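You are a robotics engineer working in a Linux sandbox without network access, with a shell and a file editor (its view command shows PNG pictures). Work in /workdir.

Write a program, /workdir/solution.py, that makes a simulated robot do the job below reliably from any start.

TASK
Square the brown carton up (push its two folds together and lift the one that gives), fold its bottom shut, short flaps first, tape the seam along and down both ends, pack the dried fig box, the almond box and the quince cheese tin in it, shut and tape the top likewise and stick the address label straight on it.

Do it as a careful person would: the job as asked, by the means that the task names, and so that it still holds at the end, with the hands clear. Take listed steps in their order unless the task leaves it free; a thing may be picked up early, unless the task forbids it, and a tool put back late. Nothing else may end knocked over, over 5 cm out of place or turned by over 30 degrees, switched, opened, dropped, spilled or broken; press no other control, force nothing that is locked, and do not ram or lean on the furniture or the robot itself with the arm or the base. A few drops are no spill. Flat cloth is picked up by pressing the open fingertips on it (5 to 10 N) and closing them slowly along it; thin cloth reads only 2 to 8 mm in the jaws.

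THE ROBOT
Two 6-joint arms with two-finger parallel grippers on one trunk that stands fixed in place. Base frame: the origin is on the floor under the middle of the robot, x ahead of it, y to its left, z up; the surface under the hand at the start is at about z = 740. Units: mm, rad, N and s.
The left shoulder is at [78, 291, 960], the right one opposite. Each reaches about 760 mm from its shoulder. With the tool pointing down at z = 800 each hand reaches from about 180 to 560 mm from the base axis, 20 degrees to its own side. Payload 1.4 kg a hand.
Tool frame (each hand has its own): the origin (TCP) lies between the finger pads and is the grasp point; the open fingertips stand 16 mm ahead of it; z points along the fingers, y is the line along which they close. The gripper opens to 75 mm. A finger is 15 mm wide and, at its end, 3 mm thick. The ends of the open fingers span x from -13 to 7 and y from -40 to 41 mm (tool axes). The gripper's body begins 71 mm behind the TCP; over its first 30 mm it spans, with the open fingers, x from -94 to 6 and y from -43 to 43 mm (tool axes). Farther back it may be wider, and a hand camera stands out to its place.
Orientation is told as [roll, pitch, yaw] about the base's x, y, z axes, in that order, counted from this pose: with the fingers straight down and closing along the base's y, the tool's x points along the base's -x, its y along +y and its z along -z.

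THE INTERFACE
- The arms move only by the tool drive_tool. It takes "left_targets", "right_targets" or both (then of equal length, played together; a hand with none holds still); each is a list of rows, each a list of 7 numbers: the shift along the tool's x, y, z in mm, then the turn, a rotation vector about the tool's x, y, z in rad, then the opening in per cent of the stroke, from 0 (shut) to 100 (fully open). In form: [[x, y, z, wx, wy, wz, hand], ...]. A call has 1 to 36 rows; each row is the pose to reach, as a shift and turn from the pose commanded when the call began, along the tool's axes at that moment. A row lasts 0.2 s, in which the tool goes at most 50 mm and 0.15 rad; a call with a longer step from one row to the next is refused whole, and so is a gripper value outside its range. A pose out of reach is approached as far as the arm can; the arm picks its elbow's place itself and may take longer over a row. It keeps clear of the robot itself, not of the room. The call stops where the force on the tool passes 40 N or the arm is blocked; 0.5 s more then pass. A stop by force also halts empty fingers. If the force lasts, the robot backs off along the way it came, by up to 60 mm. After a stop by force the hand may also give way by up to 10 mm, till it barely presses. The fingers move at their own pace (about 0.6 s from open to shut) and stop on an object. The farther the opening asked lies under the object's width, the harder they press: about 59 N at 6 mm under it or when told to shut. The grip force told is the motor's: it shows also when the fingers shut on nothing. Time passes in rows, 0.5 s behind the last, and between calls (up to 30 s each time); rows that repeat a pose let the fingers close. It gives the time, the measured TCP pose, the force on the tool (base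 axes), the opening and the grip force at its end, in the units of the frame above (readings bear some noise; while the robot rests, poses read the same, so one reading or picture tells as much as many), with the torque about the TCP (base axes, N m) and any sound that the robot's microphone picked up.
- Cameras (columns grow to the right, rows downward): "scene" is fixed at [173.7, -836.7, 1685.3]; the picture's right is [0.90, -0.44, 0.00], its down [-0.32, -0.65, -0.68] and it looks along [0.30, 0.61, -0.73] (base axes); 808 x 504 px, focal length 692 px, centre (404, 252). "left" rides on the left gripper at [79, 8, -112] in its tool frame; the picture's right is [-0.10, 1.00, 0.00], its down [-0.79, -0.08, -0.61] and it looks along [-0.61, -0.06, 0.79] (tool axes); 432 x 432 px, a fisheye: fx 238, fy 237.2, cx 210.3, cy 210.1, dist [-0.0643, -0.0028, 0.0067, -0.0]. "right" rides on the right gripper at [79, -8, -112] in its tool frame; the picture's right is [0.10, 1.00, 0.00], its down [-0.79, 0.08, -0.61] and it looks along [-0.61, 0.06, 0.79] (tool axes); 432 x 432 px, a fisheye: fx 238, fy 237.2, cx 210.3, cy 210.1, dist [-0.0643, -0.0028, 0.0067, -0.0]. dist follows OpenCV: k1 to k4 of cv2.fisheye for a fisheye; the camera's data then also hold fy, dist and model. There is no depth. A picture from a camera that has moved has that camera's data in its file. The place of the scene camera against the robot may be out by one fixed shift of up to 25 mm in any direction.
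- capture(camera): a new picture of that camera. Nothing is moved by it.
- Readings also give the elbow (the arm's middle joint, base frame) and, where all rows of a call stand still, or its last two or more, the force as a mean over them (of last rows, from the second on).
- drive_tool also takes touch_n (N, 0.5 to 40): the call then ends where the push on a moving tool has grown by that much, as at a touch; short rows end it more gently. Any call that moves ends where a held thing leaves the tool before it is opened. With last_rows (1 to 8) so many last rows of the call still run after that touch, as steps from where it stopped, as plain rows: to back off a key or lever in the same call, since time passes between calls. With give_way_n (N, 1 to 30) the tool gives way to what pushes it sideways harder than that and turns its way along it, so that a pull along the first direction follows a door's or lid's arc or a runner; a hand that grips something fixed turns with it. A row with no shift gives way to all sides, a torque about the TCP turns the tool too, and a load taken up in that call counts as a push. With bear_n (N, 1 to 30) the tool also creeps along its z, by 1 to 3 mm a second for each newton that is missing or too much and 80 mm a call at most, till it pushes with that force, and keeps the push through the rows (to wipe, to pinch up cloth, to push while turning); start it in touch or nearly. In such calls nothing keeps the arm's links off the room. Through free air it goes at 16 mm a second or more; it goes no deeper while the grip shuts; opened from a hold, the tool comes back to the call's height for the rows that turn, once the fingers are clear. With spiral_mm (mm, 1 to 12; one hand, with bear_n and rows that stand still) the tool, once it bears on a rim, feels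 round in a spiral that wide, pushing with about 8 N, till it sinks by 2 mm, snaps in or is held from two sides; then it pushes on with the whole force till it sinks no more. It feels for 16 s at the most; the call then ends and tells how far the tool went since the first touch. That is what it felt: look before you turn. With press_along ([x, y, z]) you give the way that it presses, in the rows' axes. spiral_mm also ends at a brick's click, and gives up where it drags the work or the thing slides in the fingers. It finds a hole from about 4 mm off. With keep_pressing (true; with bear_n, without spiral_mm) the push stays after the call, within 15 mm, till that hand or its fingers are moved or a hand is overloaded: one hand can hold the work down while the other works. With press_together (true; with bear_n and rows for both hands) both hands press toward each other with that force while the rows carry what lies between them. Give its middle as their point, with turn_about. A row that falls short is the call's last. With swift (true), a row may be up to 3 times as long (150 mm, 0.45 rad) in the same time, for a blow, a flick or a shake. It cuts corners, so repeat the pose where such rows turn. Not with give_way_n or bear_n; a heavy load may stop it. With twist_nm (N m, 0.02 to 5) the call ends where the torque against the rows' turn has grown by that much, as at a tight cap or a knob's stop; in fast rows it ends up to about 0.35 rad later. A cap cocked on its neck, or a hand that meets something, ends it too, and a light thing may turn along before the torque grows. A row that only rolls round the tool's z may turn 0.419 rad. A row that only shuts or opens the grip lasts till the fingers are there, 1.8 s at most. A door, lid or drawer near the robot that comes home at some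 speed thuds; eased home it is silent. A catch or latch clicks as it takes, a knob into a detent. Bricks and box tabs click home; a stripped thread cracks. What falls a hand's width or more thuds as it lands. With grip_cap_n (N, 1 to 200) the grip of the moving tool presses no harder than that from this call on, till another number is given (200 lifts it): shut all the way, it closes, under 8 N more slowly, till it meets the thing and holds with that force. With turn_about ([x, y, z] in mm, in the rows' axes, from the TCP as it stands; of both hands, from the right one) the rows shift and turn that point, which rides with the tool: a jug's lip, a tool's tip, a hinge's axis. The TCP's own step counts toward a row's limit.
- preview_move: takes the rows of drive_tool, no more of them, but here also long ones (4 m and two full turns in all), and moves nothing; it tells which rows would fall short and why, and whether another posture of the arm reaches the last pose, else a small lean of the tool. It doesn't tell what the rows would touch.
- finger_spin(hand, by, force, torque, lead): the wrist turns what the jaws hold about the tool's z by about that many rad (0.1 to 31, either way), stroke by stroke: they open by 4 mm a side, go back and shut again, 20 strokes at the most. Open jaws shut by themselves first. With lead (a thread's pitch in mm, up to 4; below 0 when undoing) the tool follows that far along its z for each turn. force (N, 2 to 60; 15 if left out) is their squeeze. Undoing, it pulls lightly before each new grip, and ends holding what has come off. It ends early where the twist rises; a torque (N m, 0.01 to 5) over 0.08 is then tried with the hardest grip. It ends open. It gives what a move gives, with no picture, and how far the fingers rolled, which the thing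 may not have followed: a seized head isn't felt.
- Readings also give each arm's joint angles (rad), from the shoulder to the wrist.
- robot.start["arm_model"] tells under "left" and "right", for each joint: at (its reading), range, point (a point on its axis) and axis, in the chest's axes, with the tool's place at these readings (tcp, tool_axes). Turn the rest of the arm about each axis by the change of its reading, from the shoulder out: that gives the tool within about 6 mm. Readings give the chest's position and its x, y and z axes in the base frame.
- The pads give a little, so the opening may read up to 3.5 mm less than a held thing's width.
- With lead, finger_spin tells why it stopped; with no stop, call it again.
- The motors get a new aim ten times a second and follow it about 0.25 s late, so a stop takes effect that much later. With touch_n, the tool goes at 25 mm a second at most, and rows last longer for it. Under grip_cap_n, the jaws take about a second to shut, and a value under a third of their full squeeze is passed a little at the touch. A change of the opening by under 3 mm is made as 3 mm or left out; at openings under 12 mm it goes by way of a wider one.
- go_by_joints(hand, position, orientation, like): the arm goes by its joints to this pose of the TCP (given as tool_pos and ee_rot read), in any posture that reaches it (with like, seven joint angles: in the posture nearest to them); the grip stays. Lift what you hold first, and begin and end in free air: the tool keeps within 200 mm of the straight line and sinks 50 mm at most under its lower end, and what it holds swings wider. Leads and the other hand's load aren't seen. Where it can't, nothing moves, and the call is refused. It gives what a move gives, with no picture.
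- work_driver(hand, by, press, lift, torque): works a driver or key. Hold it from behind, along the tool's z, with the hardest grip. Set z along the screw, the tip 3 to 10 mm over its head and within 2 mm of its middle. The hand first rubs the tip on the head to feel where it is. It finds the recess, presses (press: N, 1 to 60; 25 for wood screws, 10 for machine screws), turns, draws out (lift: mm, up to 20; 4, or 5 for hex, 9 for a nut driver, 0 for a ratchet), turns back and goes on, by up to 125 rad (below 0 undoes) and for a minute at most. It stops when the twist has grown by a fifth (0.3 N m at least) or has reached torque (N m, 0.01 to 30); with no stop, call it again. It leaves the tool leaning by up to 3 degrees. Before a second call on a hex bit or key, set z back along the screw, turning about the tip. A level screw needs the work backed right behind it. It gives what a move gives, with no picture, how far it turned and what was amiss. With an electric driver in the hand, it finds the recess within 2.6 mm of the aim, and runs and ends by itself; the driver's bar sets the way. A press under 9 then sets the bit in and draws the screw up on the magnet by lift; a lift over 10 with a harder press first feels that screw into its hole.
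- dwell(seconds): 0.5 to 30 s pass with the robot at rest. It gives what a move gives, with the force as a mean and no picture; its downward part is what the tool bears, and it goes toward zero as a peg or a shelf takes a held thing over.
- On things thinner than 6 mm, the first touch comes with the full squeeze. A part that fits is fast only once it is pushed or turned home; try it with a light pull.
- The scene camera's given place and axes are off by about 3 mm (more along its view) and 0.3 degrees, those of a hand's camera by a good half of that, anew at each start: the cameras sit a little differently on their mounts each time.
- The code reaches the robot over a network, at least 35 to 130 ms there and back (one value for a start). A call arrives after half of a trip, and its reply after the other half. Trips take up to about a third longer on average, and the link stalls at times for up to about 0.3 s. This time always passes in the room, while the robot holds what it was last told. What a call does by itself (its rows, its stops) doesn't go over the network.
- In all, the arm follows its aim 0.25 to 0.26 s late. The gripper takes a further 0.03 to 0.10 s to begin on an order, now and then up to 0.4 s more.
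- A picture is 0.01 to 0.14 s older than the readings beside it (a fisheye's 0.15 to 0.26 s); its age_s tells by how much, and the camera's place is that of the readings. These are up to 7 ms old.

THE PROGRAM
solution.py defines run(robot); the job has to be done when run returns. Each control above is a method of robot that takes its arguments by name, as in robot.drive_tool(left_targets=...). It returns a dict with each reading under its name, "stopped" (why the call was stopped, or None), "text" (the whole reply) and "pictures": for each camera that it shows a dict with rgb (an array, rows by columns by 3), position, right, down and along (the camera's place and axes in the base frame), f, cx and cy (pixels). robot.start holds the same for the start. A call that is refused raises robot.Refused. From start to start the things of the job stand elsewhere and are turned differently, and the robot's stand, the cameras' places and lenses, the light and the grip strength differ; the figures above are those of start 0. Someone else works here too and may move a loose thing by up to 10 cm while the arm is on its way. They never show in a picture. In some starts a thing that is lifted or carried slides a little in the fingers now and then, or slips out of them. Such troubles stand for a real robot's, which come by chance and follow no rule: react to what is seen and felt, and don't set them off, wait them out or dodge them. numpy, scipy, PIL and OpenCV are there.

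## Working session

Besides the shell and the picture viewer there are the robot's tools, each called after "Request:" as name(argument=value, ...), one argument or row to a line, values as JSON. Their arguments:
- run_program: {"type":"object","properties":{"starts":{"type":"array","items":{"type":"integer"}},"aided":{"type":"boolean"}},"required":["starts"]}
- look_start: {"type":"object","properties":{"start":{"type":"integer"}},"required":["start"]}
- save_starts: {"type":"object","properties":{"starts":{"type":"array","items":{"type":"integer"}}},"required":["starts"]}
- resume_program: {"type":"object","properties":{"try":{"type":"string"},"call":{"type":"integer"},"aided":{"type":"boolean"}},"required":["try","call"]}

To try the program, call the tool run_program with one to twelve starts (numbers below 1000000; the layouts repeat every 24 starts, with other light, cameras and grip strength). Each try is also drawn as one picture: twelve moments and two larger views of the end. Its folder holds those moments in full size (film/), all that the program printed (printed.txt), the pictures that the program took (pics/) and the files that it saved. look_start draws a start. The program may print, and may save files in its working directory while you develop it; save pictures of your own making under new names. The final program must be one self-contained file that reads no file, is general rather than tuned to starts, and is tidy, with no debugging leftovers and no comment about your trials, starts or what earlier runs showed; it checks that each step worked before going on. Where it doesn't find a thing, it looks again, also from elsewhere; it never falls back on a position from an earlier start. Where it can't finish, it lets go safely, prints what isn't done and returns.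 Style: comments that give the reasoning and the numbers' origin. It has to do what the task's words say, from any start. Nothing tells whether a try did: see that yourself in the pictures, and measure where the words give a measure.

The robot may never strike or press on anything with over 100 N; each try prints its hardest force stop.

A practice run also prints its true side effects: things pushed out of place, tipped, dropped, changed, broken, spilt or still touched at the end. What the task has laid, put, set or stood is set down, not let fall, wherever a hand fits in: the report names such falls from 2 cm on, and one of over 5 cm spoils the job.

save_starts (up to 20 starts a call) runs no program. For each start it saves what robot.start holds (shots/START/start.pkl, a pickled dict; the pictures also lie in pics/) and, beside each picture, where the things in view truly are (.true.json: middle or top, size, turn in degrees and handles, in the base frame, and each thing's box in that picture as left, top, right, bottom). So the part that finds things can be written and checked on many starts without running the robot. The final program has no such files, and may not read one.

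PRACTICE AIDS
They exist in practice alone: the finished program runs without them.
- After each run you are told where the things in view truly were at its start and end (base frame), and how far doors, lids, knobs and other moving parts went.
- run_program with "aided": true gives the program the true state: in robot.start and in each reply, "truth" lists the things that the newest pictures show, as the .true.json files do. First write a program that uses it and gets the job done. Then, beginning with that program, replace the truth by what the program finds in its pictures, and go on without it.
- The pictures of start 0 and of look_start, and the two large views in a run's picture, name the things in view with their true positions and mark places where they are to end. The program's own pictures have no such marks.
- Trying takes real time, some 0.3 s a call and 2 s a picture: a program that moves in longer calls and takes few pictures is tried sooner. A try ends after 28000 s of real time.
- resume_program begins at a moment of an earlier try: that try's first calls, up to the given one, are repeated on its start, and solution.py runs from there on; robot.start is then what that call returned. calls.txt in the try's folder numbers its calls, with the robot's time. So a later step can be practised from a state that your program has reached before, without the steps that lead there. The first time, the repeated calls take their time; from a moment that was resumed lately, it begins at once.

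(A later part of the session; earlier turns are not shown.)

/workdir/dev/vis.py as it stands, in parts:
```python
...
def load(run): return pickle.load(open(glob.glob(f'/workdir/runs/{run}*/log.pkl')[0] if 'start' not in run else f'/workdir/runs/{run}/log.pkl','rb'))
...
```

```bash
cd /workdir && cat dev/x0.py | head -60; cat dev/vis.py dev/v3.py dev/z1.py dev/fake.py dev/env.py
```

```text
DRY=False
FIXED=[Box((353,113,758),Rz(-84*DEG),(100,52,36)),Box((417,288,757),Rz(-80*DEG),(85,50,34)),Box((385,-385,762),np.eye(3),(52,52,44)),Box((621,200,777),np.eye(3),(120,120,76)),Box((514,-466,769),Rz(10*DEG),(310,130,58)),Box((950,-50,870),np.eye(3),(260,440,265))]
class W: c=None; fixed=FIXED
def room(): return W.fixed+(W.c.boxes() if W.c else [])
def see(g,cam,tag,expect=None):
    T=peek(g,cam,tag); c=true_carton(T,W.c) if T else None
    W.c=c or expect or W.c; return W.c
def square(g):
    c=W.c; A=c.R
    RL=A@axes(vec(np.sin(40*DEG),0,-np.cos(40*DEG)),Y); pin=vec(-3,2.5*np.sign((A.T@RL)[0,1]),16)
    lip=lambda x,z: c.place(-RIM+x,-15,-75+z)
    low=vec(-3,-14.5,16); g.arm['left'].spot=pin; g.arm['right'].spot=low
    def fold(t,r=141,x=-110,out=3.5):
        f=np.clip((t/DEG-60)/60,0,1); R=A@Rz(20*DEG*f)@Rx(35*DEG)@Rz(-25*DEG*f)@DOWN
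        return tip_at(c.place(x,-105-r*np.cos(t),-75-out+r*np.sin(t)),R,low)
    g.travel('left',tip_at(lip(0,45),RL,pin,gap=0)); w=fold(0,160); g.travel('right',to(w[0]+70*Z,w[1],25))
    g.go(left=[tip_at(lip(2,8),RL,pin)],right=[to(w[0]+5*Z)],speed=9)
    g.move('left',tip_at(lip(3.5,-.5),RL,pin),speed=2,hold=2); g.move('left',to(push=A@vec(2,0,-14)),hold=1); show(g,'left','pin')
    g.move('right',fold(0,158,out=5.5),fold(0,141,out=5.5),speed=3,hold=1)
    g.move('right',*[fold(t*DEG) for t in range(5,40,5)],speed=4); see(g,'right','35')
    g.move('right',*[fold(t*DEG,141 if t<100 else 136) for t in range(40,138,5)],speed=8,hold=2); show(g,'right'); see(g,'right','145')
    g.move('right',*[fold(t*DEG,136) for t in range(130,80,-5)],speed=10)
    g.shift('right',A@vec(0,-15,50),speed=12); see(g,'right','free',c.copy(skew=np.pi/2))
    g.move('left',to(push=np.zeros(3)),to(g.arm['left'].aim[0]+A@vec(-40,0,50)),speed=12)
    for h in HANDS: g.arm[h].spot=TIP
EDGE=vec(6,0,15)
def pinch_way(h,mid,axis,half,alpha,gamma=65*DEG,gap=None,force=None):
    out=axis*SIDE[h]; fwd=np.cross(axis,Z); d=fwd*np.sin(alpha)-Z*np.cos(alpha)
    R=axes(d*np.cos(gamma)-out*np.sin(gamma),-out)
    return tip_at(mid+out*half,R,EDGE,gap,None if force is None else -out*force)
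def tumble(g,c,off,xy,yaw1=0,a0=56*DEG,turn=np.pi/2,F=11,gap=50,gamma=65*DEG):
    mid=(c.wall('front')[0]+c.wall('back')[0])/2+off; axis=c.R[:,2]*np.sign(c.R[1,2]); half=SHORT/2+BOARD
    both=lambda *a,**k:{h:[pinch_way(h,*a,gamma=gamma,**k)] for h in HANDS}
    for h in HANDS:
        g.arm[h].spot=EDGE; g.travel(h,pinch_way(h,mid+Z*15,axis,half+30,a0,gamma,gap=gap))
    g.go(**both(mid,axis,half+12,a0),speed=12); g.go(**both(mid,axis,half,a0),speed=3); g.go(**both(mid,axis,half,a0,force=F),hold=1)
    show(g,'left','pinch'); show(g,'right')
    ways={h:[] for h in HANDS}; pts=np.vstack([b.corners() for b in c.boxes()])-mid; yaw=heading(axis)-np.pi/2
    Q=lambda t:Rz(yaw1*np.clip(2.5*t-1.5,0,1))@Ry(np.clip(t,0,1)*turn)@Rz(-yaw*min(1,5*t)); low=lambda t:-(pts@Q(t).T)[:,2].min()
    for t in np.linspace(0,1,13):
        m=mid+(vec(*xy,0)-mid)*min(1,2.5*t); m[2]=TABLE+max(low(t),low(t+.04))+18
        for h in HANDS: ways[h].append(pinch_way(h,m,Q(t)@axis,half,a0-t*turn,gamma,force=F))
    g.go(**{h:w[:7] for h,w in ways.items()},speed=10,turn=.07,hold=1); show(g,'left','up'); show(g,'right'); peek(g,'scene','half')
    g.go(**{h:w[7:] for h,w in ways.items()},speed=10,turn=.07,hold=1); show(g,'left','up'); show(g,'right'); peek(g,'scene','turned')
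    m[2]=TABLE+low(1); a=a0-turn; ax=Q(1)@axis
    g.go(**both(m-2*Z,ax,half,a,force=F),speed=4,hold=1); show(g,'left','down'); show(g,'right'); peek(g,'scene','down')
    g.go(**both(m,ax,half,a,force=0)); g.go(**both(m,ax,half+25,a),speed=6)
    for h in HANDS: g.arm[h].spot=TIP
    W.c=c.copy(p=m+Q(1)@(c.p-mid),R=Q(1)@c.R); return see(g,'scene','lying')
def stand_pose(xy,psi,end='bottom'):
    "that end up, left wall toward heading psi"
    x=Z*END[end]; y=level(psi); return Carton(vec(*xy,TABLE+(RIM if end=='bottom' else LID)),np.column_stack([x,y,np.cross(x,y)]))
def flap_grip(c,end,w,ang,r=55,beta=0,cam=-1,along=0,gap=None):
    crease,up,out=c.hinge(end,w); d=up*np.cos(ang)-out*np.sin(ang); y=c.wall(w)[1]
    if w in('front','back'): y=c.R[:,1]
    return to(crease+d*r+y*along,axes(-d*np.cos(beta)+y*np.sin(beta),y*cam),gap)
def lowest(c): return min(b.corners()[:,2].min() for b in c.boxes())
def stand_up(g,c,end,goal,h='right',b=52*DEG,sag=-3*DEG,peeks=True,tilt=25*DEG,along=0):
    g.arm[h].spot=np.zeros(3)
    w=flap_grip(c,end,'back',-tilt,along=along,beta=b,gap=50); w0=flap_grip(c,end,'back',-3*DEG,along=along,beta=b); w[0]=w0[0]+8*Z
exec(open('/workdir/dev/env.py').read())
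import sys,time
from PIL import Image
cv2.setNumThreads(1)
def load(run): return pickle.load(open(glob.glob(f'/workdir/runs/{run}*/log.pkl')[0] if 'start' not in run else f'/workdir/runs/{run}/log.pkl','rb'))
def picture(p,raw=False):
    B=[]
    for h in HANDS:
        c,r=arm_balls(h,p['q'][h],p['gap'][h]); c=c+p['at'][h][0]-fk(h,p['q'][h])[0]
        B.append((c,r))
    h=p['cam']; a=Arm(h); a.shift=p['at'][h][0]-fk(h,p['q'][h])[0]
    return Picture(p,a,p['q'][h],p['at'][h],(np.vstack([b[0] for b in B]),np.concatenate([b[1] for b in B])))
def alltruth(d):
    T={}
    for p in [d['start']]+d['pics']: T.update(things(p['truth']))
    return T
def draw(pic,shapes,colour='brown',k=2,text='',edges=False):
    im=cv2.resize(pic.data['rgb'],None,fx=k,fy=k,interpolation=cv2.INTER_CUBIC)
    f=cv2.resize(pic.free.astype(np.uint8),None,fx=k,fy=k,interpolation=0); im[(f==0),2]=np.clip(im[(f==0),2].astype(int)+50,0,255)
    px=lambda u:(int((u[0]+.5)*k),int((u[1]+.5)*k))
    if edges:
        for u in pic.edges(colour)[0][1:]: im[min(px(u)[1],432*k-1),min(px(u)[0],432*k-1)]=(0,255,255)
    for s in shapes:
        col=colour
        if isinstance(s[0],str): col,s=s
        P,T,S=s; v=visible(pic,col,P,T,S); uv,n,w=pic.trace(P[v],T[v]); m=pic.misses(col,uv,n)[1]
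        for u,mm in zip(uv,m): cv2.circle(im,px(u),1,(0,255,0) if mm<1.5 else (255,0,0),-1)
    cv2.putText(im,text,(4,18),0,.6,(255,255,0),2); return im
def sheet(ims,cols):
    rows=[np.hstack(ims[i:i+cols]) for i in range(0,len(ims),cols)]; W=max(r.shape[1] for r in rows)
    Image.fromarray(np.vstack([np.pad(r,((0,0),(0,W-r.shape[1]),(0,0))) for r in rows])).save('/workdir/v/s.png')
exec(open('/workdir/dev/vis.py').read())
NAMES={'fig':'dried fig box','almond':'almond box','tin':'quince cheese tin','label':'address label','gun':'red tape gun','leaflet':'leaflet'}
def truepose(T,n):
    t=T.get(NAMES[n])
    if not t: return None
    if n=='gun': p,R=gun_truth(T); return p,heading(R[:,0])
    a=t['yaw']*DEG+(SQUARE if n in('label','leaflet') else 0); p=vec(*t['centre'])
    if n=='leaflet': p=p-level(a)*96.5; p[2]=741
    return p,a
if __name__=='__main__':
  out={}
  for s in sys.argv[1:]:
    d=load('059_start'+s); T=alltruth(d); t0=time.process_time(); pics=[picture(p) for p in d['pics'][:14]]
    S=flat_fits(pics[:7])+flat_fits(pics[7:]); t1=time.process_time(); arms={h:Arm(h) for h in HANDS}
    c,off=calibrate(arms,S); t2=time.process_time(); tc=true_carton(T)
    print(s,'n',len(S),'err',c.p-tc.p,round(wrap(c.yaw-tc.yaw)/DEG,1),'off',np.round(off,1),'share',np.round([f.share for _,f in S],1).min(),'t %.1f %.1f'%(t1-t0,t2-t1))
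    for p in pics: a=arms[p.hand]; p.p,p.R=p.place(a.offset,a.shift,a.eye)
    Q=Rz(tc.yaw-c.yaw); txt='   '
    for n in KINDS:
        th=locate([p for p in pics if p.hand==('right' if n in('tin','gun') else 'left')][::1 if n!='leaflet' else 2],n); tp=truepose(T,n)
        txt+=f' {n} '+('NONE' if th is None else f'{np.round(th.p)}' if tp is None else f'{np.round((Q@(th.p-c.p)+tc.p-tp[0])[:2],1)} {wrap(th.yaw+tc.yaw-c.yaw-tp[1],np.pi)/DEG*(n!="tin"):.1f}')
    print(txt,'t %.1f'%(time.process_time()-t2))
    out[s]={h:(a.offset,a.shift,a.eye) for h,a in arms.items()},c.__dict__
  pickle.dump(out,open('/tmp/cal.pkl','wb'))
SURVEY=np.array([[0.81,0.85,0.87,1.3,1.89,0.57],[0.05,-0.24,2.65,0.05,0.96,1.11],[0.08,0.9,1.1,1.32,0.95,1.65],[0.13,0.53,1.26,1.32,0.96,-1.5],[1.04,0.29,2.01,0.54,2.02,-1.7],[1.14,0.45,1.91,1.12,2.49,-0.48],[-0.15,0.0,1.75,1.0,1.5,0]])
def exp(robot,st):
    t0=_time.time(); print('real start',t0%10000)
    g=Rig(robot); g.things={'slab':Box((600,0,740),np.eye(3),(900,1400,180)),'wall':Box((900,0,800),np.eye(3),(520,1400,460))}
    LOG['start']={k:v for k,v in robot.start.items()}
    g.travel('left',to(*fk('left',SURVEY[-1])))
    for h in ('right','left'):
        for q in SURVEY:
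            g.travel(h,to(*fk(h,q))); g.wait(.5); peek(g,h,'survey',True); LOG['pics'][-1].update(read=g.read(h),sense=g.arm[h].sense)
    peek(g,'scene','scene',True)
    c0=_time.process_time(); a=np.random.rand(300,300)
    for k in range(200): a=np.sin(a)
    print('real end',_time.time()%10000,'sim',g.reply['time'],'cpu',_time.process_time()-c0)
    import os; print(os.cpu_count(),os.getcwd())
# offline stand-in for the robot: follows commands exactly; reports arm-arm and reach problems
import sys,pickle,numpy as np
src=open('/workdir/solution.py').read(); ns={}; exec(src,ns); globals().update(ns)
class Fake:
    Refused=RuntimeError
    def __init__(s):
        s.start=pickle.load(open('/workdir/shots/6/start.pkl','rb')); s.r={k:v for k,v in s.start.items()}
        if ns['ST']:
            st=pickle.loads(ns['ST'])
            for h in HANDS: s.put(h,*st['arm'][h]['sent'])
            s.start=dict(s.r)
    def put(s,h,p,R): s.r[h+'_tool_pos']=list(p); s.r[h+'_ee_rot']=list(Rotation.from_matrix(R@DOWN).as_euler('xyz'))
    def drive_tool(s,**kw):
        for h in HANDS:
            t=kw.get(h+'_targets')
            if t is None: continue
            t=np.array(t); d=np.diff(np.vstack([np.zeros(7),t]),axis=0)
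            if np.linalg.norm(d[:,:3],axis=1).max()>50 or np.linalg.norm(d[:,3:6],axis=1).max()>.15: print('TOO LONG ROW',h,np.linalg.norm(d[:,:3],axis=1).max(),np.linalg.norm(d[:,3:6],axis=1).max())
            e=s.r[h+'_ee_rot']; R=Rz(e[2])@Ry(e[1])@Rx(e[0])@DOWN; s.put(h,s.r[h+'_tool_pos']+R@t[-1,:3],R@rot(t[-1,3:6])); n=len(t); s.r[h+'_grip_width']=t[-1,6]*.75
        s.r['time']+=n*.2+.6; s.r['stopped']=None; return dict(s.r)
    def go_by_joints(s,**k): return dict(s.r)
    def dwell(s,seconds): s.r['time']+=seconds; return dict(s.r)
    def capture(s,camera): return dict(s.r,truth=None)
play=ns['Rig'].play
def checked(g,rows,**kw):
    q={h:g.arm[h].joints(np.array([r[0] for r in rows[h]]),np.array([r[1] for r in rows[h]])) if h in rows else g.arm[h].joints(*g.arm[h].aim) for h in HANDS}
    b={h:g.arm[h].balls(q[h],rows[h][-1][2] if h in rows else None) for h in HANDS}; ap=apart(b['left'],b['right'])
    m={h[0]:round(g.arm[h].reach(np.array([r[0] for r in rows[h]]),np.array([r[1] for r in rows[h]])),2) for h in rows}
    ob={h[0]:round(clear_of(b[h],list(g.things.values()))) for h in rows}
    if ap<30 or min(m.values())<.12 or min(ob.values())<10: print(f'   !! t={g.reply["time"]:.0f} apart {ap:.0f} reach {m} obst {ob}',file=sys.stdout)
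    return play(g,rows,**kw)
ns['Rig'].play=checked; ns['DRY']=True
np.set_printoptions(suppress=True,precision=2,linewidth=200)
ns['peek']=lambda *a,**k:{}; ns['show']=lambda *a,**k:None
spy=ns['Spy'](Fake()); ns['exp'](spy,pickle.loads(ns['ST']) if ns['ST'] else None)
import glob
for f in sorted(glob.glob('/workdir/src/[a-w]*.py'))+['/workdir/dev/dev.py']: exec(open(f).read())
np.set_printoptions(suppress=True,precision=2,linewidth=200)
```

View /workdir/start0/pics/000_scene.png

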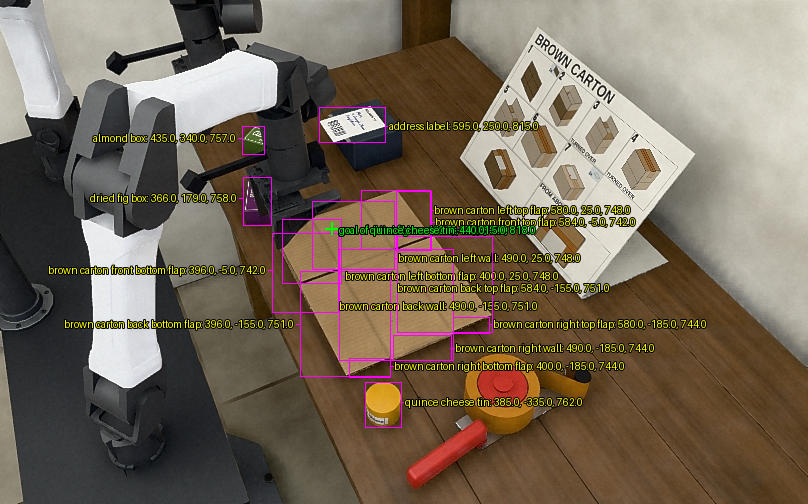

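```bash
cd /workdir && sed -n 60,100p dev/x0.py; cat dev/y5.py dev/y8.py; ls dev; cat dev/L
```

```text
    w=flap_grip(c,end,'back',-tilt,along=along,beta=b,gap=50); w0=flap_grip(c,end,'back',-3*DEG,along=along,beta=b); w[0]=w0[0]+8*Z
    g.travel(h,to(w0[0]-c.R[:,0]*48*-END[end],w[1],50)); g.move(h,to(w0[0]),speed=10); g.move(h,to(w[0],gap=0),hold=4); show(g,h,'grip')
    e=flap_grip(goal,end,'back',sag,along=along,beta=b); spin=rotvec(w[1].T@e[1]); ways=[to(w[0]+Z*50)]
    pts=(np.vstack([x.corners() for x in c.boxes()])-w0[0])@w0[1]
    for t in np.linspace(0,1,9)[1:]:
        R=w[1]@rot(spin*t); p=w[0]+(e[0]-w[0])*t; p[2]=TABLE+28-(pts@R[2]).min(); ways.append(to(p,R))
    for k in range(0,9,3):
        g.move(h,*ways[k:k+3],speed=12,turn=.08,hold=2)
        if peeks: show(g,h,'way'); peek(g,'left' if k<6 else 'right','way')
    g.move(h,to(e[0]),speed=5,hold=1); show(g,h,'down')
    g.move(h,flap_grip(goal,end,'back',0,along=along,beta=b),speed=5,turn=.06,hold=1); show(g,h,'down'); see(g,'right','upright',goal)
ROLLER=vec(107,-61,0)
GUN_BALLS=np.array([(r*np.cos(a),r*np.sin(a),0,30) for r,n in((28,7),) for a in np.arange(n)*2*np.pi/n]+[(u,-25,0,17) for u in(-70,-100,-125,-150,-175)]+[(u,-50,w,15) for u in(55,80,105) for w in(-14,14)])
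def gun_truth(T):
    t=T['red tape gun']; R=Rz(t['yaw']*DEG); return vec(*t['centre'])+R@vec(36.5,8,0),R
def gun_grip(lam,cam,u,w=-6): return vec(u,-25,w),axes(vec(np.sin(lam),0,-np.cos(lam)),cam*vec(-np.cos(lam),0,-np.sin(lam)))
def gun_way(pose,grip,up=0,gap=None): return to(pose[0]+pose[1]@grip[0]+Z*up,pose[1]@grip[1],gap)
def gun_hold(g,grip):
    a=g.arm['right']; f=lambda p:(p-grip[0])@grip[1]
    a.held=np.c_[f(GUN_BALLS[:,:3]),GUN_BALLS[:,3]]; a.load=(5,f(vec(0,-15,0))); a.spot=f(ROLLER); a.width=22
def drop(g,h):
    a=g.arm[h]; a.held=a.load=a.width=None; a.spot=TIP
def gun_box(pose): return Box(pose[0]+pose[1]@vec(-36.5,-8,0),pose[1],(310,130,58))
def gun_take(g,pose,grip):
    h='right'; g.travel(h,gun_way(pose,grip,70,50)); g.move(h,gun_way(pose,grip),speed=12,hold=1); show(g,h,'at gun'); g.move(h,to(gap=0),hold=4); gun_hold(g,grip); W.fixed[4]=Box((0,0,0),np.eye(3),(1,1,1))
    g.move(h,gun_way(pose,grip,45),speed=10,hold=1); show(g,h,'lifted')
def gun_put(g,pose,grip):
    h='right'; g.travel(h,gun_way(pose,grip,45)); g.move(h,gun_way(pose,grip,2),speed=7); drop(g,h); g.move(h,to(),hold=1); g.move(h,to(gap=50),hold=2); W.fixed[4]=gun_box(pose); g.move(h,gun_way(pose,grip,70),speed=20)
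def gunR(T,th):
    u=-np.cos(th)*Z+np.sin(th)*T; v=-np.sin(th)*Z-np.cos(th)*T; return np.column_stack([u,v,np.cross(u,v)])
def roller_at(point,T,th,grip,push=None):
    G=gunR(T,th); return to(point+G@(grip[0]-ROLLER),G@grip[1],None,push)
def move_box(g,i,xy,yaw,h='left'):
    b=W.fixed[i]; a=heading(b.R[:,0]); sw=heading(b.centre-mount(h)); a=sw+wrap(a-sw,np.pi); R=Rz(a)@DOWN; p=vec(*b.centre[:2],762)
    g.travel(h,to(p+Z*70,R,75)); g.move(h,to(p),speed=15,hold=1); g.grip(h,0,25); g.arm[h].width=52; show(g,h,'box'); g.move(h,to(p+Z*70))
    q=vec(*xy,762); g.move(h,to(q+Z*70,Rz(yaw)@DOWN),to(q+Z*15)); g.move(h,to(q),speed=5,hold=1); g.grip(h,75); g.arm[h].width=None; g.move(h,to(q+Z*70))
    W.fixed[i]=Box(vec(*xy,b.centre[2]),Rz(yaw),b.half*2)
def keep(g,name): mark(g,name,dict(c=W.c.__dict__,fixed=[b.__dict__ for b in W.fixed],more=getattr(W,'more',None)))
def restore(robot,st):
    g=dev_rig(robot,st,room); e=st['extra']; W.c=Carton(0,0); W.c.__dict__.update(e['c']); W.more=e['more']
    for b,d in zip(W.fixed,e['fixed']): b.__dict__.update(d)
def gun_truth(T):
    t=T['red tape gun']; R=Rz(t['yaw']*DEG); return vec(*t['centre'])+R@vec(36.5,8,0),R
def inhand(g,grip):
    T=peek(g,'right','held',True); t=T.get('red tape gun')
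    if not t: return 0
    P,R=g.at('right'); c=(vec(*t['centre'])-P)@R-(vec(-36.5,-8,0)-grip[0])@grip[1]; h=(vec(*t['handles'][0])-P)@R-(vec(-130,-25,0)-grip[0])@grip[1]
    print('in hand: centre',np.round(c),'handle',np.round(h),t.get('tilt')); return abs(c[2])
def exp(robot,st):
    g=restore(robot,st)
    g.travel('left',HOME['left']); g.travel('right',HOME['right'])
    shift_open(g,vec(442,-88),8*DEG); g.travel('right',HOME['right'])
    fold_long(g,'far'); g.travel('left',HOME['left'])
    crease(g,'right','near',90*DEG); g.travel('right',HOME['right']); keep(g,'longs')
    hold_shut(g); keep(g,'shut')
    pose=(vec(514,-466,769)+Rz(10*DEG)@vec(36.5,8,0),Rz(10*DEG)); take_gun(g,pose,CARRY); inhand(g,CARRY)
    R=Rz(62*DEG); pose2=(vec(450,-510,769)-R@vec(-105,-25,0),R); put_gun(g,pose2,CARRY)
    for k in range(3):
        T=peek(g,'right','put',True)
        if 'red tape gun' in T: print(pose2[0]); pose2=gun_truth(T); print(pose2[0],heading(pose2[1][:,0])/DEG)
        take_gun(g,pose2,WORK)
        if inhand(g,WORK)<10: break
        put_gun(g,pose2,WORK)
    keep(g,'gun',pose2)
    lay_tape(g); inhand(g,WORK); put_gun(g,pose2,WORK); keep(g,'taped',pose2)
    mid,S=seam(g.carton)
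    view(g,'left',mid+S[0]*108-Z*20,S[0]+.6*Z,250); look(g,'left','left end')
    view(g,'left',mid,S[1]*.5+Z,280); look(g,'left','top')
    g.travel('left',HOME['left'])
    view(g,'right',mid-S[0]*108-Z*20,-S[0]+.6*Z,250); peek(g,'right','right end')
def exp(robot,st):
    g=restore(robot,st); g.travel('right',HOME['right']); g.travel('left',HOME['left'])
    view(g,'left',vec(545,200,815),vec(-1,0,.15),170); peek(g,'left','label low',True)
    view(g,'left',vec(570,200,815),vec(-.3,1,.4),190); peek(g,'left','label side',True)
    shift_open(g,vec(425,20),-15*DEG); g.travel('right',HOME['right'])
    pack(g,'left','fig'); keep(g,'fig'); pack(g,'left','almond'); keep(g,'almond')
    shift_open(g,vec(450,-110),7*DEG); g.travel('left',HOME['left'])
    pack(g,'right','tin'); keep(g,'packed'); g.travel('right',HOME['right'])
    for h,w in (('right','right'),('left','left')):
        crease(g,h,w,90*DEG); overbend(g,h,w,22,20); g.travel(h,HOME[h])
    keep(g,'shorts')
    fold_long(g,'far'); g.travel('left',HOME['left'])
    crease(g,'right','near',90*DEG); g.travel('right',HOME['right']); keep(g,'longs')
    hold_shut(g); keep(g,'shut')
    pose2=(vec(467,-431,769)+Rz(61*DEG)@vec(36.5,8,0),Rz(61*DEG)); take_gun(g,pose2,WORK); keep(g,'gun')
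    lay_tape(g); put_gun(g,pose2,WORK); keep(g,'taped',pose2)
B
L
b.sh
base.py
cal6.py
calfit.py
col.py
common.py
dev.py
dry.py
e1.py
e2.py
e3.py
e4.py
e5.py
e6.py
e7.py
e8.py
env.py
errfit.py
fake.py
lay.py
mk.sh
ov.py
ovl.py
pick_survey.py
rig2.py
search_tape.py
sheet.py
shift6
t1.py
t2.py
v1.py
v2.py
v3.py
vis.py
x0.py
x1.py
x2.py
x3.py
x4.py
x5.py
x6.py
x7.py
x8.py
y1.py
y2.py
y3.py
y4.py
y5.py
y6.py
y7.py
y8.py
y9.py
z1.py
#!/bin/bash
cat $(ls -d /workdir/runs/* | tail -1)/log.txt | cut -c1-${1:-220}
```

```bash
cd /workdir && grep -n "stand_up\|move_box" dev/*.py | head -20; python3 - <<'E'
import json
for s in (0,13):
    t=json.load(open(f'shots/{s}/pics/000_scene.true.json'))
    t=t.get('things',t) if isinstance(t,dict) else t
    for x in t: print({k:v for k,v in x.items() if k!='box'})
    print()
E
```

```text
dev/x0.py:58:def stand_up(g,c,end,goal,h='right',b=52*DEG,sag=-3*DEG,peeks=True,tilt=25*DEG,along=0):
dev/x0.py:92:def move_box(g,i,xy,yaw,h='left'):
dev/x2.py:4:    goal=stand_pose((430,-20),-30*DEG); stand_up(g,W.c,'bottom',goal); mark(g,'held',W.c.__dict__)
dev/x4.py:3:    move_box(g,0,(420,400),10*DEG)
dev/x4.py:5:    goal=stand_pose((445,0),-30*DEG); stand_up(g,W.c,'bottom',goal,peeks=False); keep(g,'held')
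dev/x6.py:5:    goal=stand_pose((430,0),82*DEG); stand_up(g,W.c,'bottom',goal,peeks=False,along=-40); keep(g,'held')
{'name': 'dried fig box', 'centre': [366.0, 179.0, 758.0], 'size': [100.0, 52.0, 36.0], 'yaw': -112.0, 'tilt': 0, 'foot_top_z': [740.0, 776.0]}
{'name': 'brown carton inside', 'top': [440.0, -5.0, 818.0], 'size': [198.0, 138.0], 'yaw': -90.0}
{'name': 'almond box', 'centre': [435.0, 340.0, 757.0], 'size': [85.0, 50.0, 34.0], 'yaw': -50.0, 'tilt': 0, 'foot_top_z': [740.0, 774.0]}
{'name': 'quince cheese tin', 'centre': [385.0, -335.0, 762.0], 'size': [52.0, 52.0, 44.0], 'yaw': -90.0, 'tilt': 0, 'foot_top_z': [740.0, 784.0]}
{'name': 'address label', 'centre': [595.0, 250.0, 815.0], 'size': [76.0, 114.0, 0.0], 'yaw': -90.0, 'tilt': 0, 'foot_top_z': [814.0, 816.0]}
{'name': 'brown carton back bottom flap', 'centre': [396.0, -155.0, 751.0], 'handles': [[366.0, -189.0, 751.0]], 'moves': 'turns', 'axis': [0.0, -1.0, 0.0], 'pivot': [434.0, -155.0, 751.0], 'now': 0.0, 'shut_open': [90.0, 0.0]}
{'name': 'brown carton right bottom flap', 'centre': [400.0, -185.0, 744.0], 'handles': [[370.0, -161.0, 744.0]], 'moves': 'turns', 'axis': [0.0, 1.0, -0.03], 'pivot': [438.0, -185.0, 744.0], 'now': -0.0, 'shut_open': [90.0, 0.0]}
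{'name': 'brown carton front bottom flap', 'centre': [396.0, -5.0, 742.0], 'handles': [[366.0, 29.0, 742.0]], 'moves': 'turns', 'axis': [0.0, 1.0, 0.0], 'pivot': [434.0, -5.0, 742.0], 'now': 0.0, 'shut_open': [90.0, 0.0]}
{'name': 'brown carton left bottom flap', 'centre': [400.0, 25.0, 748.0], 'handles': [[370.0, 1.0, 749.0]], 'moves': 'turns', 'axis': [0.0, -1.0, 0.03], 'pivot': [438.0, 25.0, 748.0], 'now': 0.0, 'shut_open': [90.0, 0.0]}
{'name': 'brown carton back wall', 'centre': [490.0, -155.0, 751.0], 'moves': 'turns', 'axis': [-1.0, 0.0, 0.0], 'pivot': [490.0, -260.0, 749.0], 'now': 178.0, 'shut_open': [90.0, 0.0]}
{'name': 'brown carton right wall', 'centre': [490.0, -185.0, 744.0], 'moves': 'turns', 'axis': [-1.0, 0.0, 0.0], 'pivot': [490.0, -110.0, 743.0], 'now': 2.0, 'shut_open': [90.0, 0.0]}
{'name': 'brown carton left wall', 'centre': [490.0, 25.0, 748.0], 'moves': 'turns', 'axis': [-1.0, 0.0, 0.0], 'pivot': [490.0, -50.0, 749.0], 'now': 2.0, 'shut_open': [90.0, 0.0]}
{'name': 'brown carton back top flap', 'centre': [584.0, -155.0, 751.0], 'handles': [[614.0, -155.0, 751.0]], 'moves': 'turns', 'axis': [0.0, 1.0, 0.0], 'pivot': [546.0, -155.0, 751.0], 'now': 0.0, 'shut_open': [90.0, 0.0]}
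{'name': 'brown carton right top flap', 'centre': [580.0, -185.0, 744.0], 'handles': [[610.0, -185.0, 744.0]], 'moves': 'turns', 'axis': [0.0, -1.0, 0.03], 'pivot': [542.0, -185.0, 744.0], 'now': -0.0, 'shut_open': [90.0, 0.0]}
{'name': 'brown carton front top flap', 'centre': [584.0, -5.0, 742.0], 'handles': [[614.0, -5.0, 742.0]], 'moves': 'turns', 'axis': [0.0, -1.0, 0.0], 'pivot': [546.0, -5.0, 742.0], 'now': 0.0, 'shut_open': [90.0, 0.0]}
{'name': 'brown carton left top flap', 'centre': [580.0, 25.0, 748.0], 'handles': [[610.0, 25.0, 748.0]], 'moves': 'turns', 'axis': [0.0, 1.0, -0.03], 'pivot': [542.0, 25.0, 748.0], 'now': 0.0, 'shut_open': [90.0, 0.0]}

{'name': 'dried fig box', 'centre': [456.0, 193.0, 758.0], 'size': [100.0, 52.0, 36.0], 'yaw': -76.0, 'tilt': 0, 'foot_top_z': [740.0, 776.0]}
{'name': 'brown carton inside', 'top': [524.0, -52.0, 818.0], 'size': [198.0, 138.0], 'yaw': 176.0}
{'name': 'almond box', 'centre': [374.0, 364.0, 757.0], 'size': [85.0, 50.0, 34.0], 'yaw': 57.0, 'tilt': 0, 'foot_top_z': [740.0, 774.0]}
{'name': 'quince cheese tin', 'centre': [321.0, -308.0, 762.0], 'size': [52.0, 52.0, 44.0], 'yaw': -108.0, 'tilt': 0, 'foot_top_z': [740.0, 784.0]}
{'name': 'address label', 'centre': [583.0, 195.0, 815.0], 'size': [76.0, 114.0, 0.0], 'yaw': -107.0, 'tilt': 0, 'foot_top_z': [814.0, 816.0]}
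{'name': 'brown carton back wall', 'centre': [371.0, -92.0, 751.0], 'moves': 'turns', 'axis': [0.07, 1.0, 0.0], 'pivot': [267.0, -85.0, 749.0], 'now': 178.0, 'shut_open': [90.0, 0.0]}
{'name': 'brown carton right wall', 'centre': [341.0, -90.0, 744.0], 'moves': 'turns', 'axis': [0.07, 1.0, 0.0], 'pivot': [416.0, -95.0, 743.0], 'now': 2.0, 'shut_open': [90.0, 0.0]}
{'name': 'brown carton back top flap', 'centre': [365.0, -185.0, 751.0], 'handles': [[363.0, -215.0, 751.0]], 'moves': 'turns', 'axis': [1.0, -0.07, 0.0], 'pivot': [368.0, -147.0, 751.0], 'now': 0.0, 'shut_open': [90.0, 0.0]}
{'name': 'brown carton right top flap', 'centre': [335.0, -180.0, 744.0], 'handles': [[333.0, -209.0, 744.0]], 'moves': 'turns', 'axis': [-1.0, 0.07, 0.03], 'pivot': [338.0, -141.0, 744.0], 'now': -0.0, 'shut_open': [90.0, 0.0]}
{'name': 'brown carton right bottom flap', 'centre': [347.0, 0.0, 744.0], 'handles': [[373.0, 28.0, 744.0]], 'moves': 'turns', 'axis': [1.0, -0.07, -0.03], 'pivot': [345.0, -38.0, 744.0], 'now': -0.0, 'shut_open': [90.0, 0.0]}
{'name': 'brown carton back bottom flap', 'centre': [378.0, 2.0, 751.0], 'handles': [[346.0, 34.0, 751.0]], 'moves': 'turns', 'axis': [-1.0, 0.07, 0.0], 'pivot': [375.0, -36.0, 751.0], 'now': 0.0, 'shut_open': [90.0, 0.0]}
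{'name': 'brown carton front top flap', 'centre': [515.0, -195.0, 742.0], 'handles': [[513.0, -225.0, 742.0]], 'moves': 'turns', 'axis': [-1.0, 0.07, 0.0], 'pivot': [517.0, -157.0, 742.0], 'now': 0.0, 'shut_open': [90.0, 0.0]}
{'name': 'brown carton left wall', 'centre': [551.0, -104.0, 748.0], 'moves': 'turns', 'axis': [0.07, 1.0, 0.0], 'pivot': [476.0, -99.0, 749.0], 'now': 2.0, 'shut_open': [90.0, 0.0]}
{'name': 'brown carton left top flap', 'centre': [545.0, -193.0, 748.0], 'handles': [[543.0, -223.0, 748.0]], 'moves': 'turns', 'axis': [1.0, -0.07, -0.03], 'pivot': [548.0, -155.0, 748.0], 'now': 0.0, 'shut_open': [90.0, 0.0]}
{'name': 'brown carton front bottom flap', 'centre': [527.0, -8.0, 742.0], 'handles': [[563.0, 19.0, 742.0]], 'moves': 'turns', 'axis': [1.0, -0.07, 0.0], 'pivot': [525.0, -46.0, 742.0], 'now': 0.0, 'shut_open': [90.0, 0.0]}
{'name': 'brown carton left bottom flap', 'centre': [557.0, -14.0, 748.0], 'handles': [[535.0, 17.0, 749.0]], 'moves': 'turns', 'axis': [-1.0, 0.07, 0.03], 'pivot': [554.0, -52.0, 748.0], 'now': 0.0, 'shut_open': [90.0, 0.0]}
```

```bash
cd /workdir && cat dev/lay.py && export OMP_NUM_THREADS=1 && python3 dev/lay.py 2>&1 | tail -5; ls -t v | head -3
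```

```text
import json,glob,pickle,numpy as np,cv2,sys
exec(open('/workdir/dev/base.py').read())
def truth(s):
    T={}
    for f in sorted(glob.glob(f'/workdir/shots/{s}/pics/*.true.json')):
        d=json.load(open(f))
        for t in (d['things'] if isinstance(d,dict) and 'things' in d else d): T[t['name']]=t
    return T
def carton_pose(T):
    bw=T['brown carton back wall']; u=np.cross(Z,-vec(*bw['axis'])); c=vec(*bw['pivot'])+u*180
    return c[:2],np.arctan2(u[1],u[0])-np.pi/2
if __name__=='__main__':
    ims=[]
    for s in range(24):
        T=truth(s); st=pickle.load(open(f'/workdir/shots/{s}/start.pkl','rb'))
        k=3.3; im=ortho(st['pictures']['scene'],100,900,-700,600,740,k).copy()
        px=lambda p:(int((600-p[1])/k),int((900-p[0])/k))
        def box(c,a,l,w,col):
            A=Rz(a)[:2,:2]; cv2.polylines(im,[np.array([px(np.array(c[:2])+A@vec(i*l/2,j*w/2)) for i,j in((1,1),(1,-1),(-1,-1),(-1,1))])],True,col,1)
        c,a=carton_pose(T); box(c,a,262,360,(0,255,255))
        out=f'{s:2d} c {c.round()} {a/D:.0f}'
        for n in('dried fig box','almond box','quince cheese tin','label feeder','red tape gun'):
            if n in T:
                t=T[n]; box(t['centre'],t['yaw']*D,*t['size'][:2],(255,255,0)); out+=f" {n[:3]} {(Rz(-a)[:2,:2]@(np.array(t['centre'][:2])-c)).round()}"
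        print(out)
        for y in(300,-300): cv2.circle(im,px((60,y)),int(490/k),(255,0,0),1)
        cv2.putText(im,str(s),(3,15),0,.6,(255,255,255),2); ims.append(im)
    from PIL import Image
    Image.fromarray(np.vstack([np.hstack(ims[i:i+4]) for i in range(0,24,4)])).save('/workdir/v/s.png')
19 c [470. -50.] -18 dri [-128.  234.] alm [-222.  418.] qui [ -17. -206.]
20 c [415.   8.] -12 dri [-128.  288.] alm [ 31. 298.] qui [ -38. -333.] lab [164. 264.]
21 c [506. -55.] 31 dri [ 76. 317.] alm [247. 430.] qui [-222. -122.] lab [301. 203.]
22 c [511. -52.] 30 dri [ 87. 263.] alm [101. 396.] qui [-234. -140.] lab [284. 207.]
23 c [461. -62.] 20 dri [  2. 337.] alm [ 97. 401.] qui [-185. -147.] lab [256. 339.]
s.png
o.png
rest.png
```

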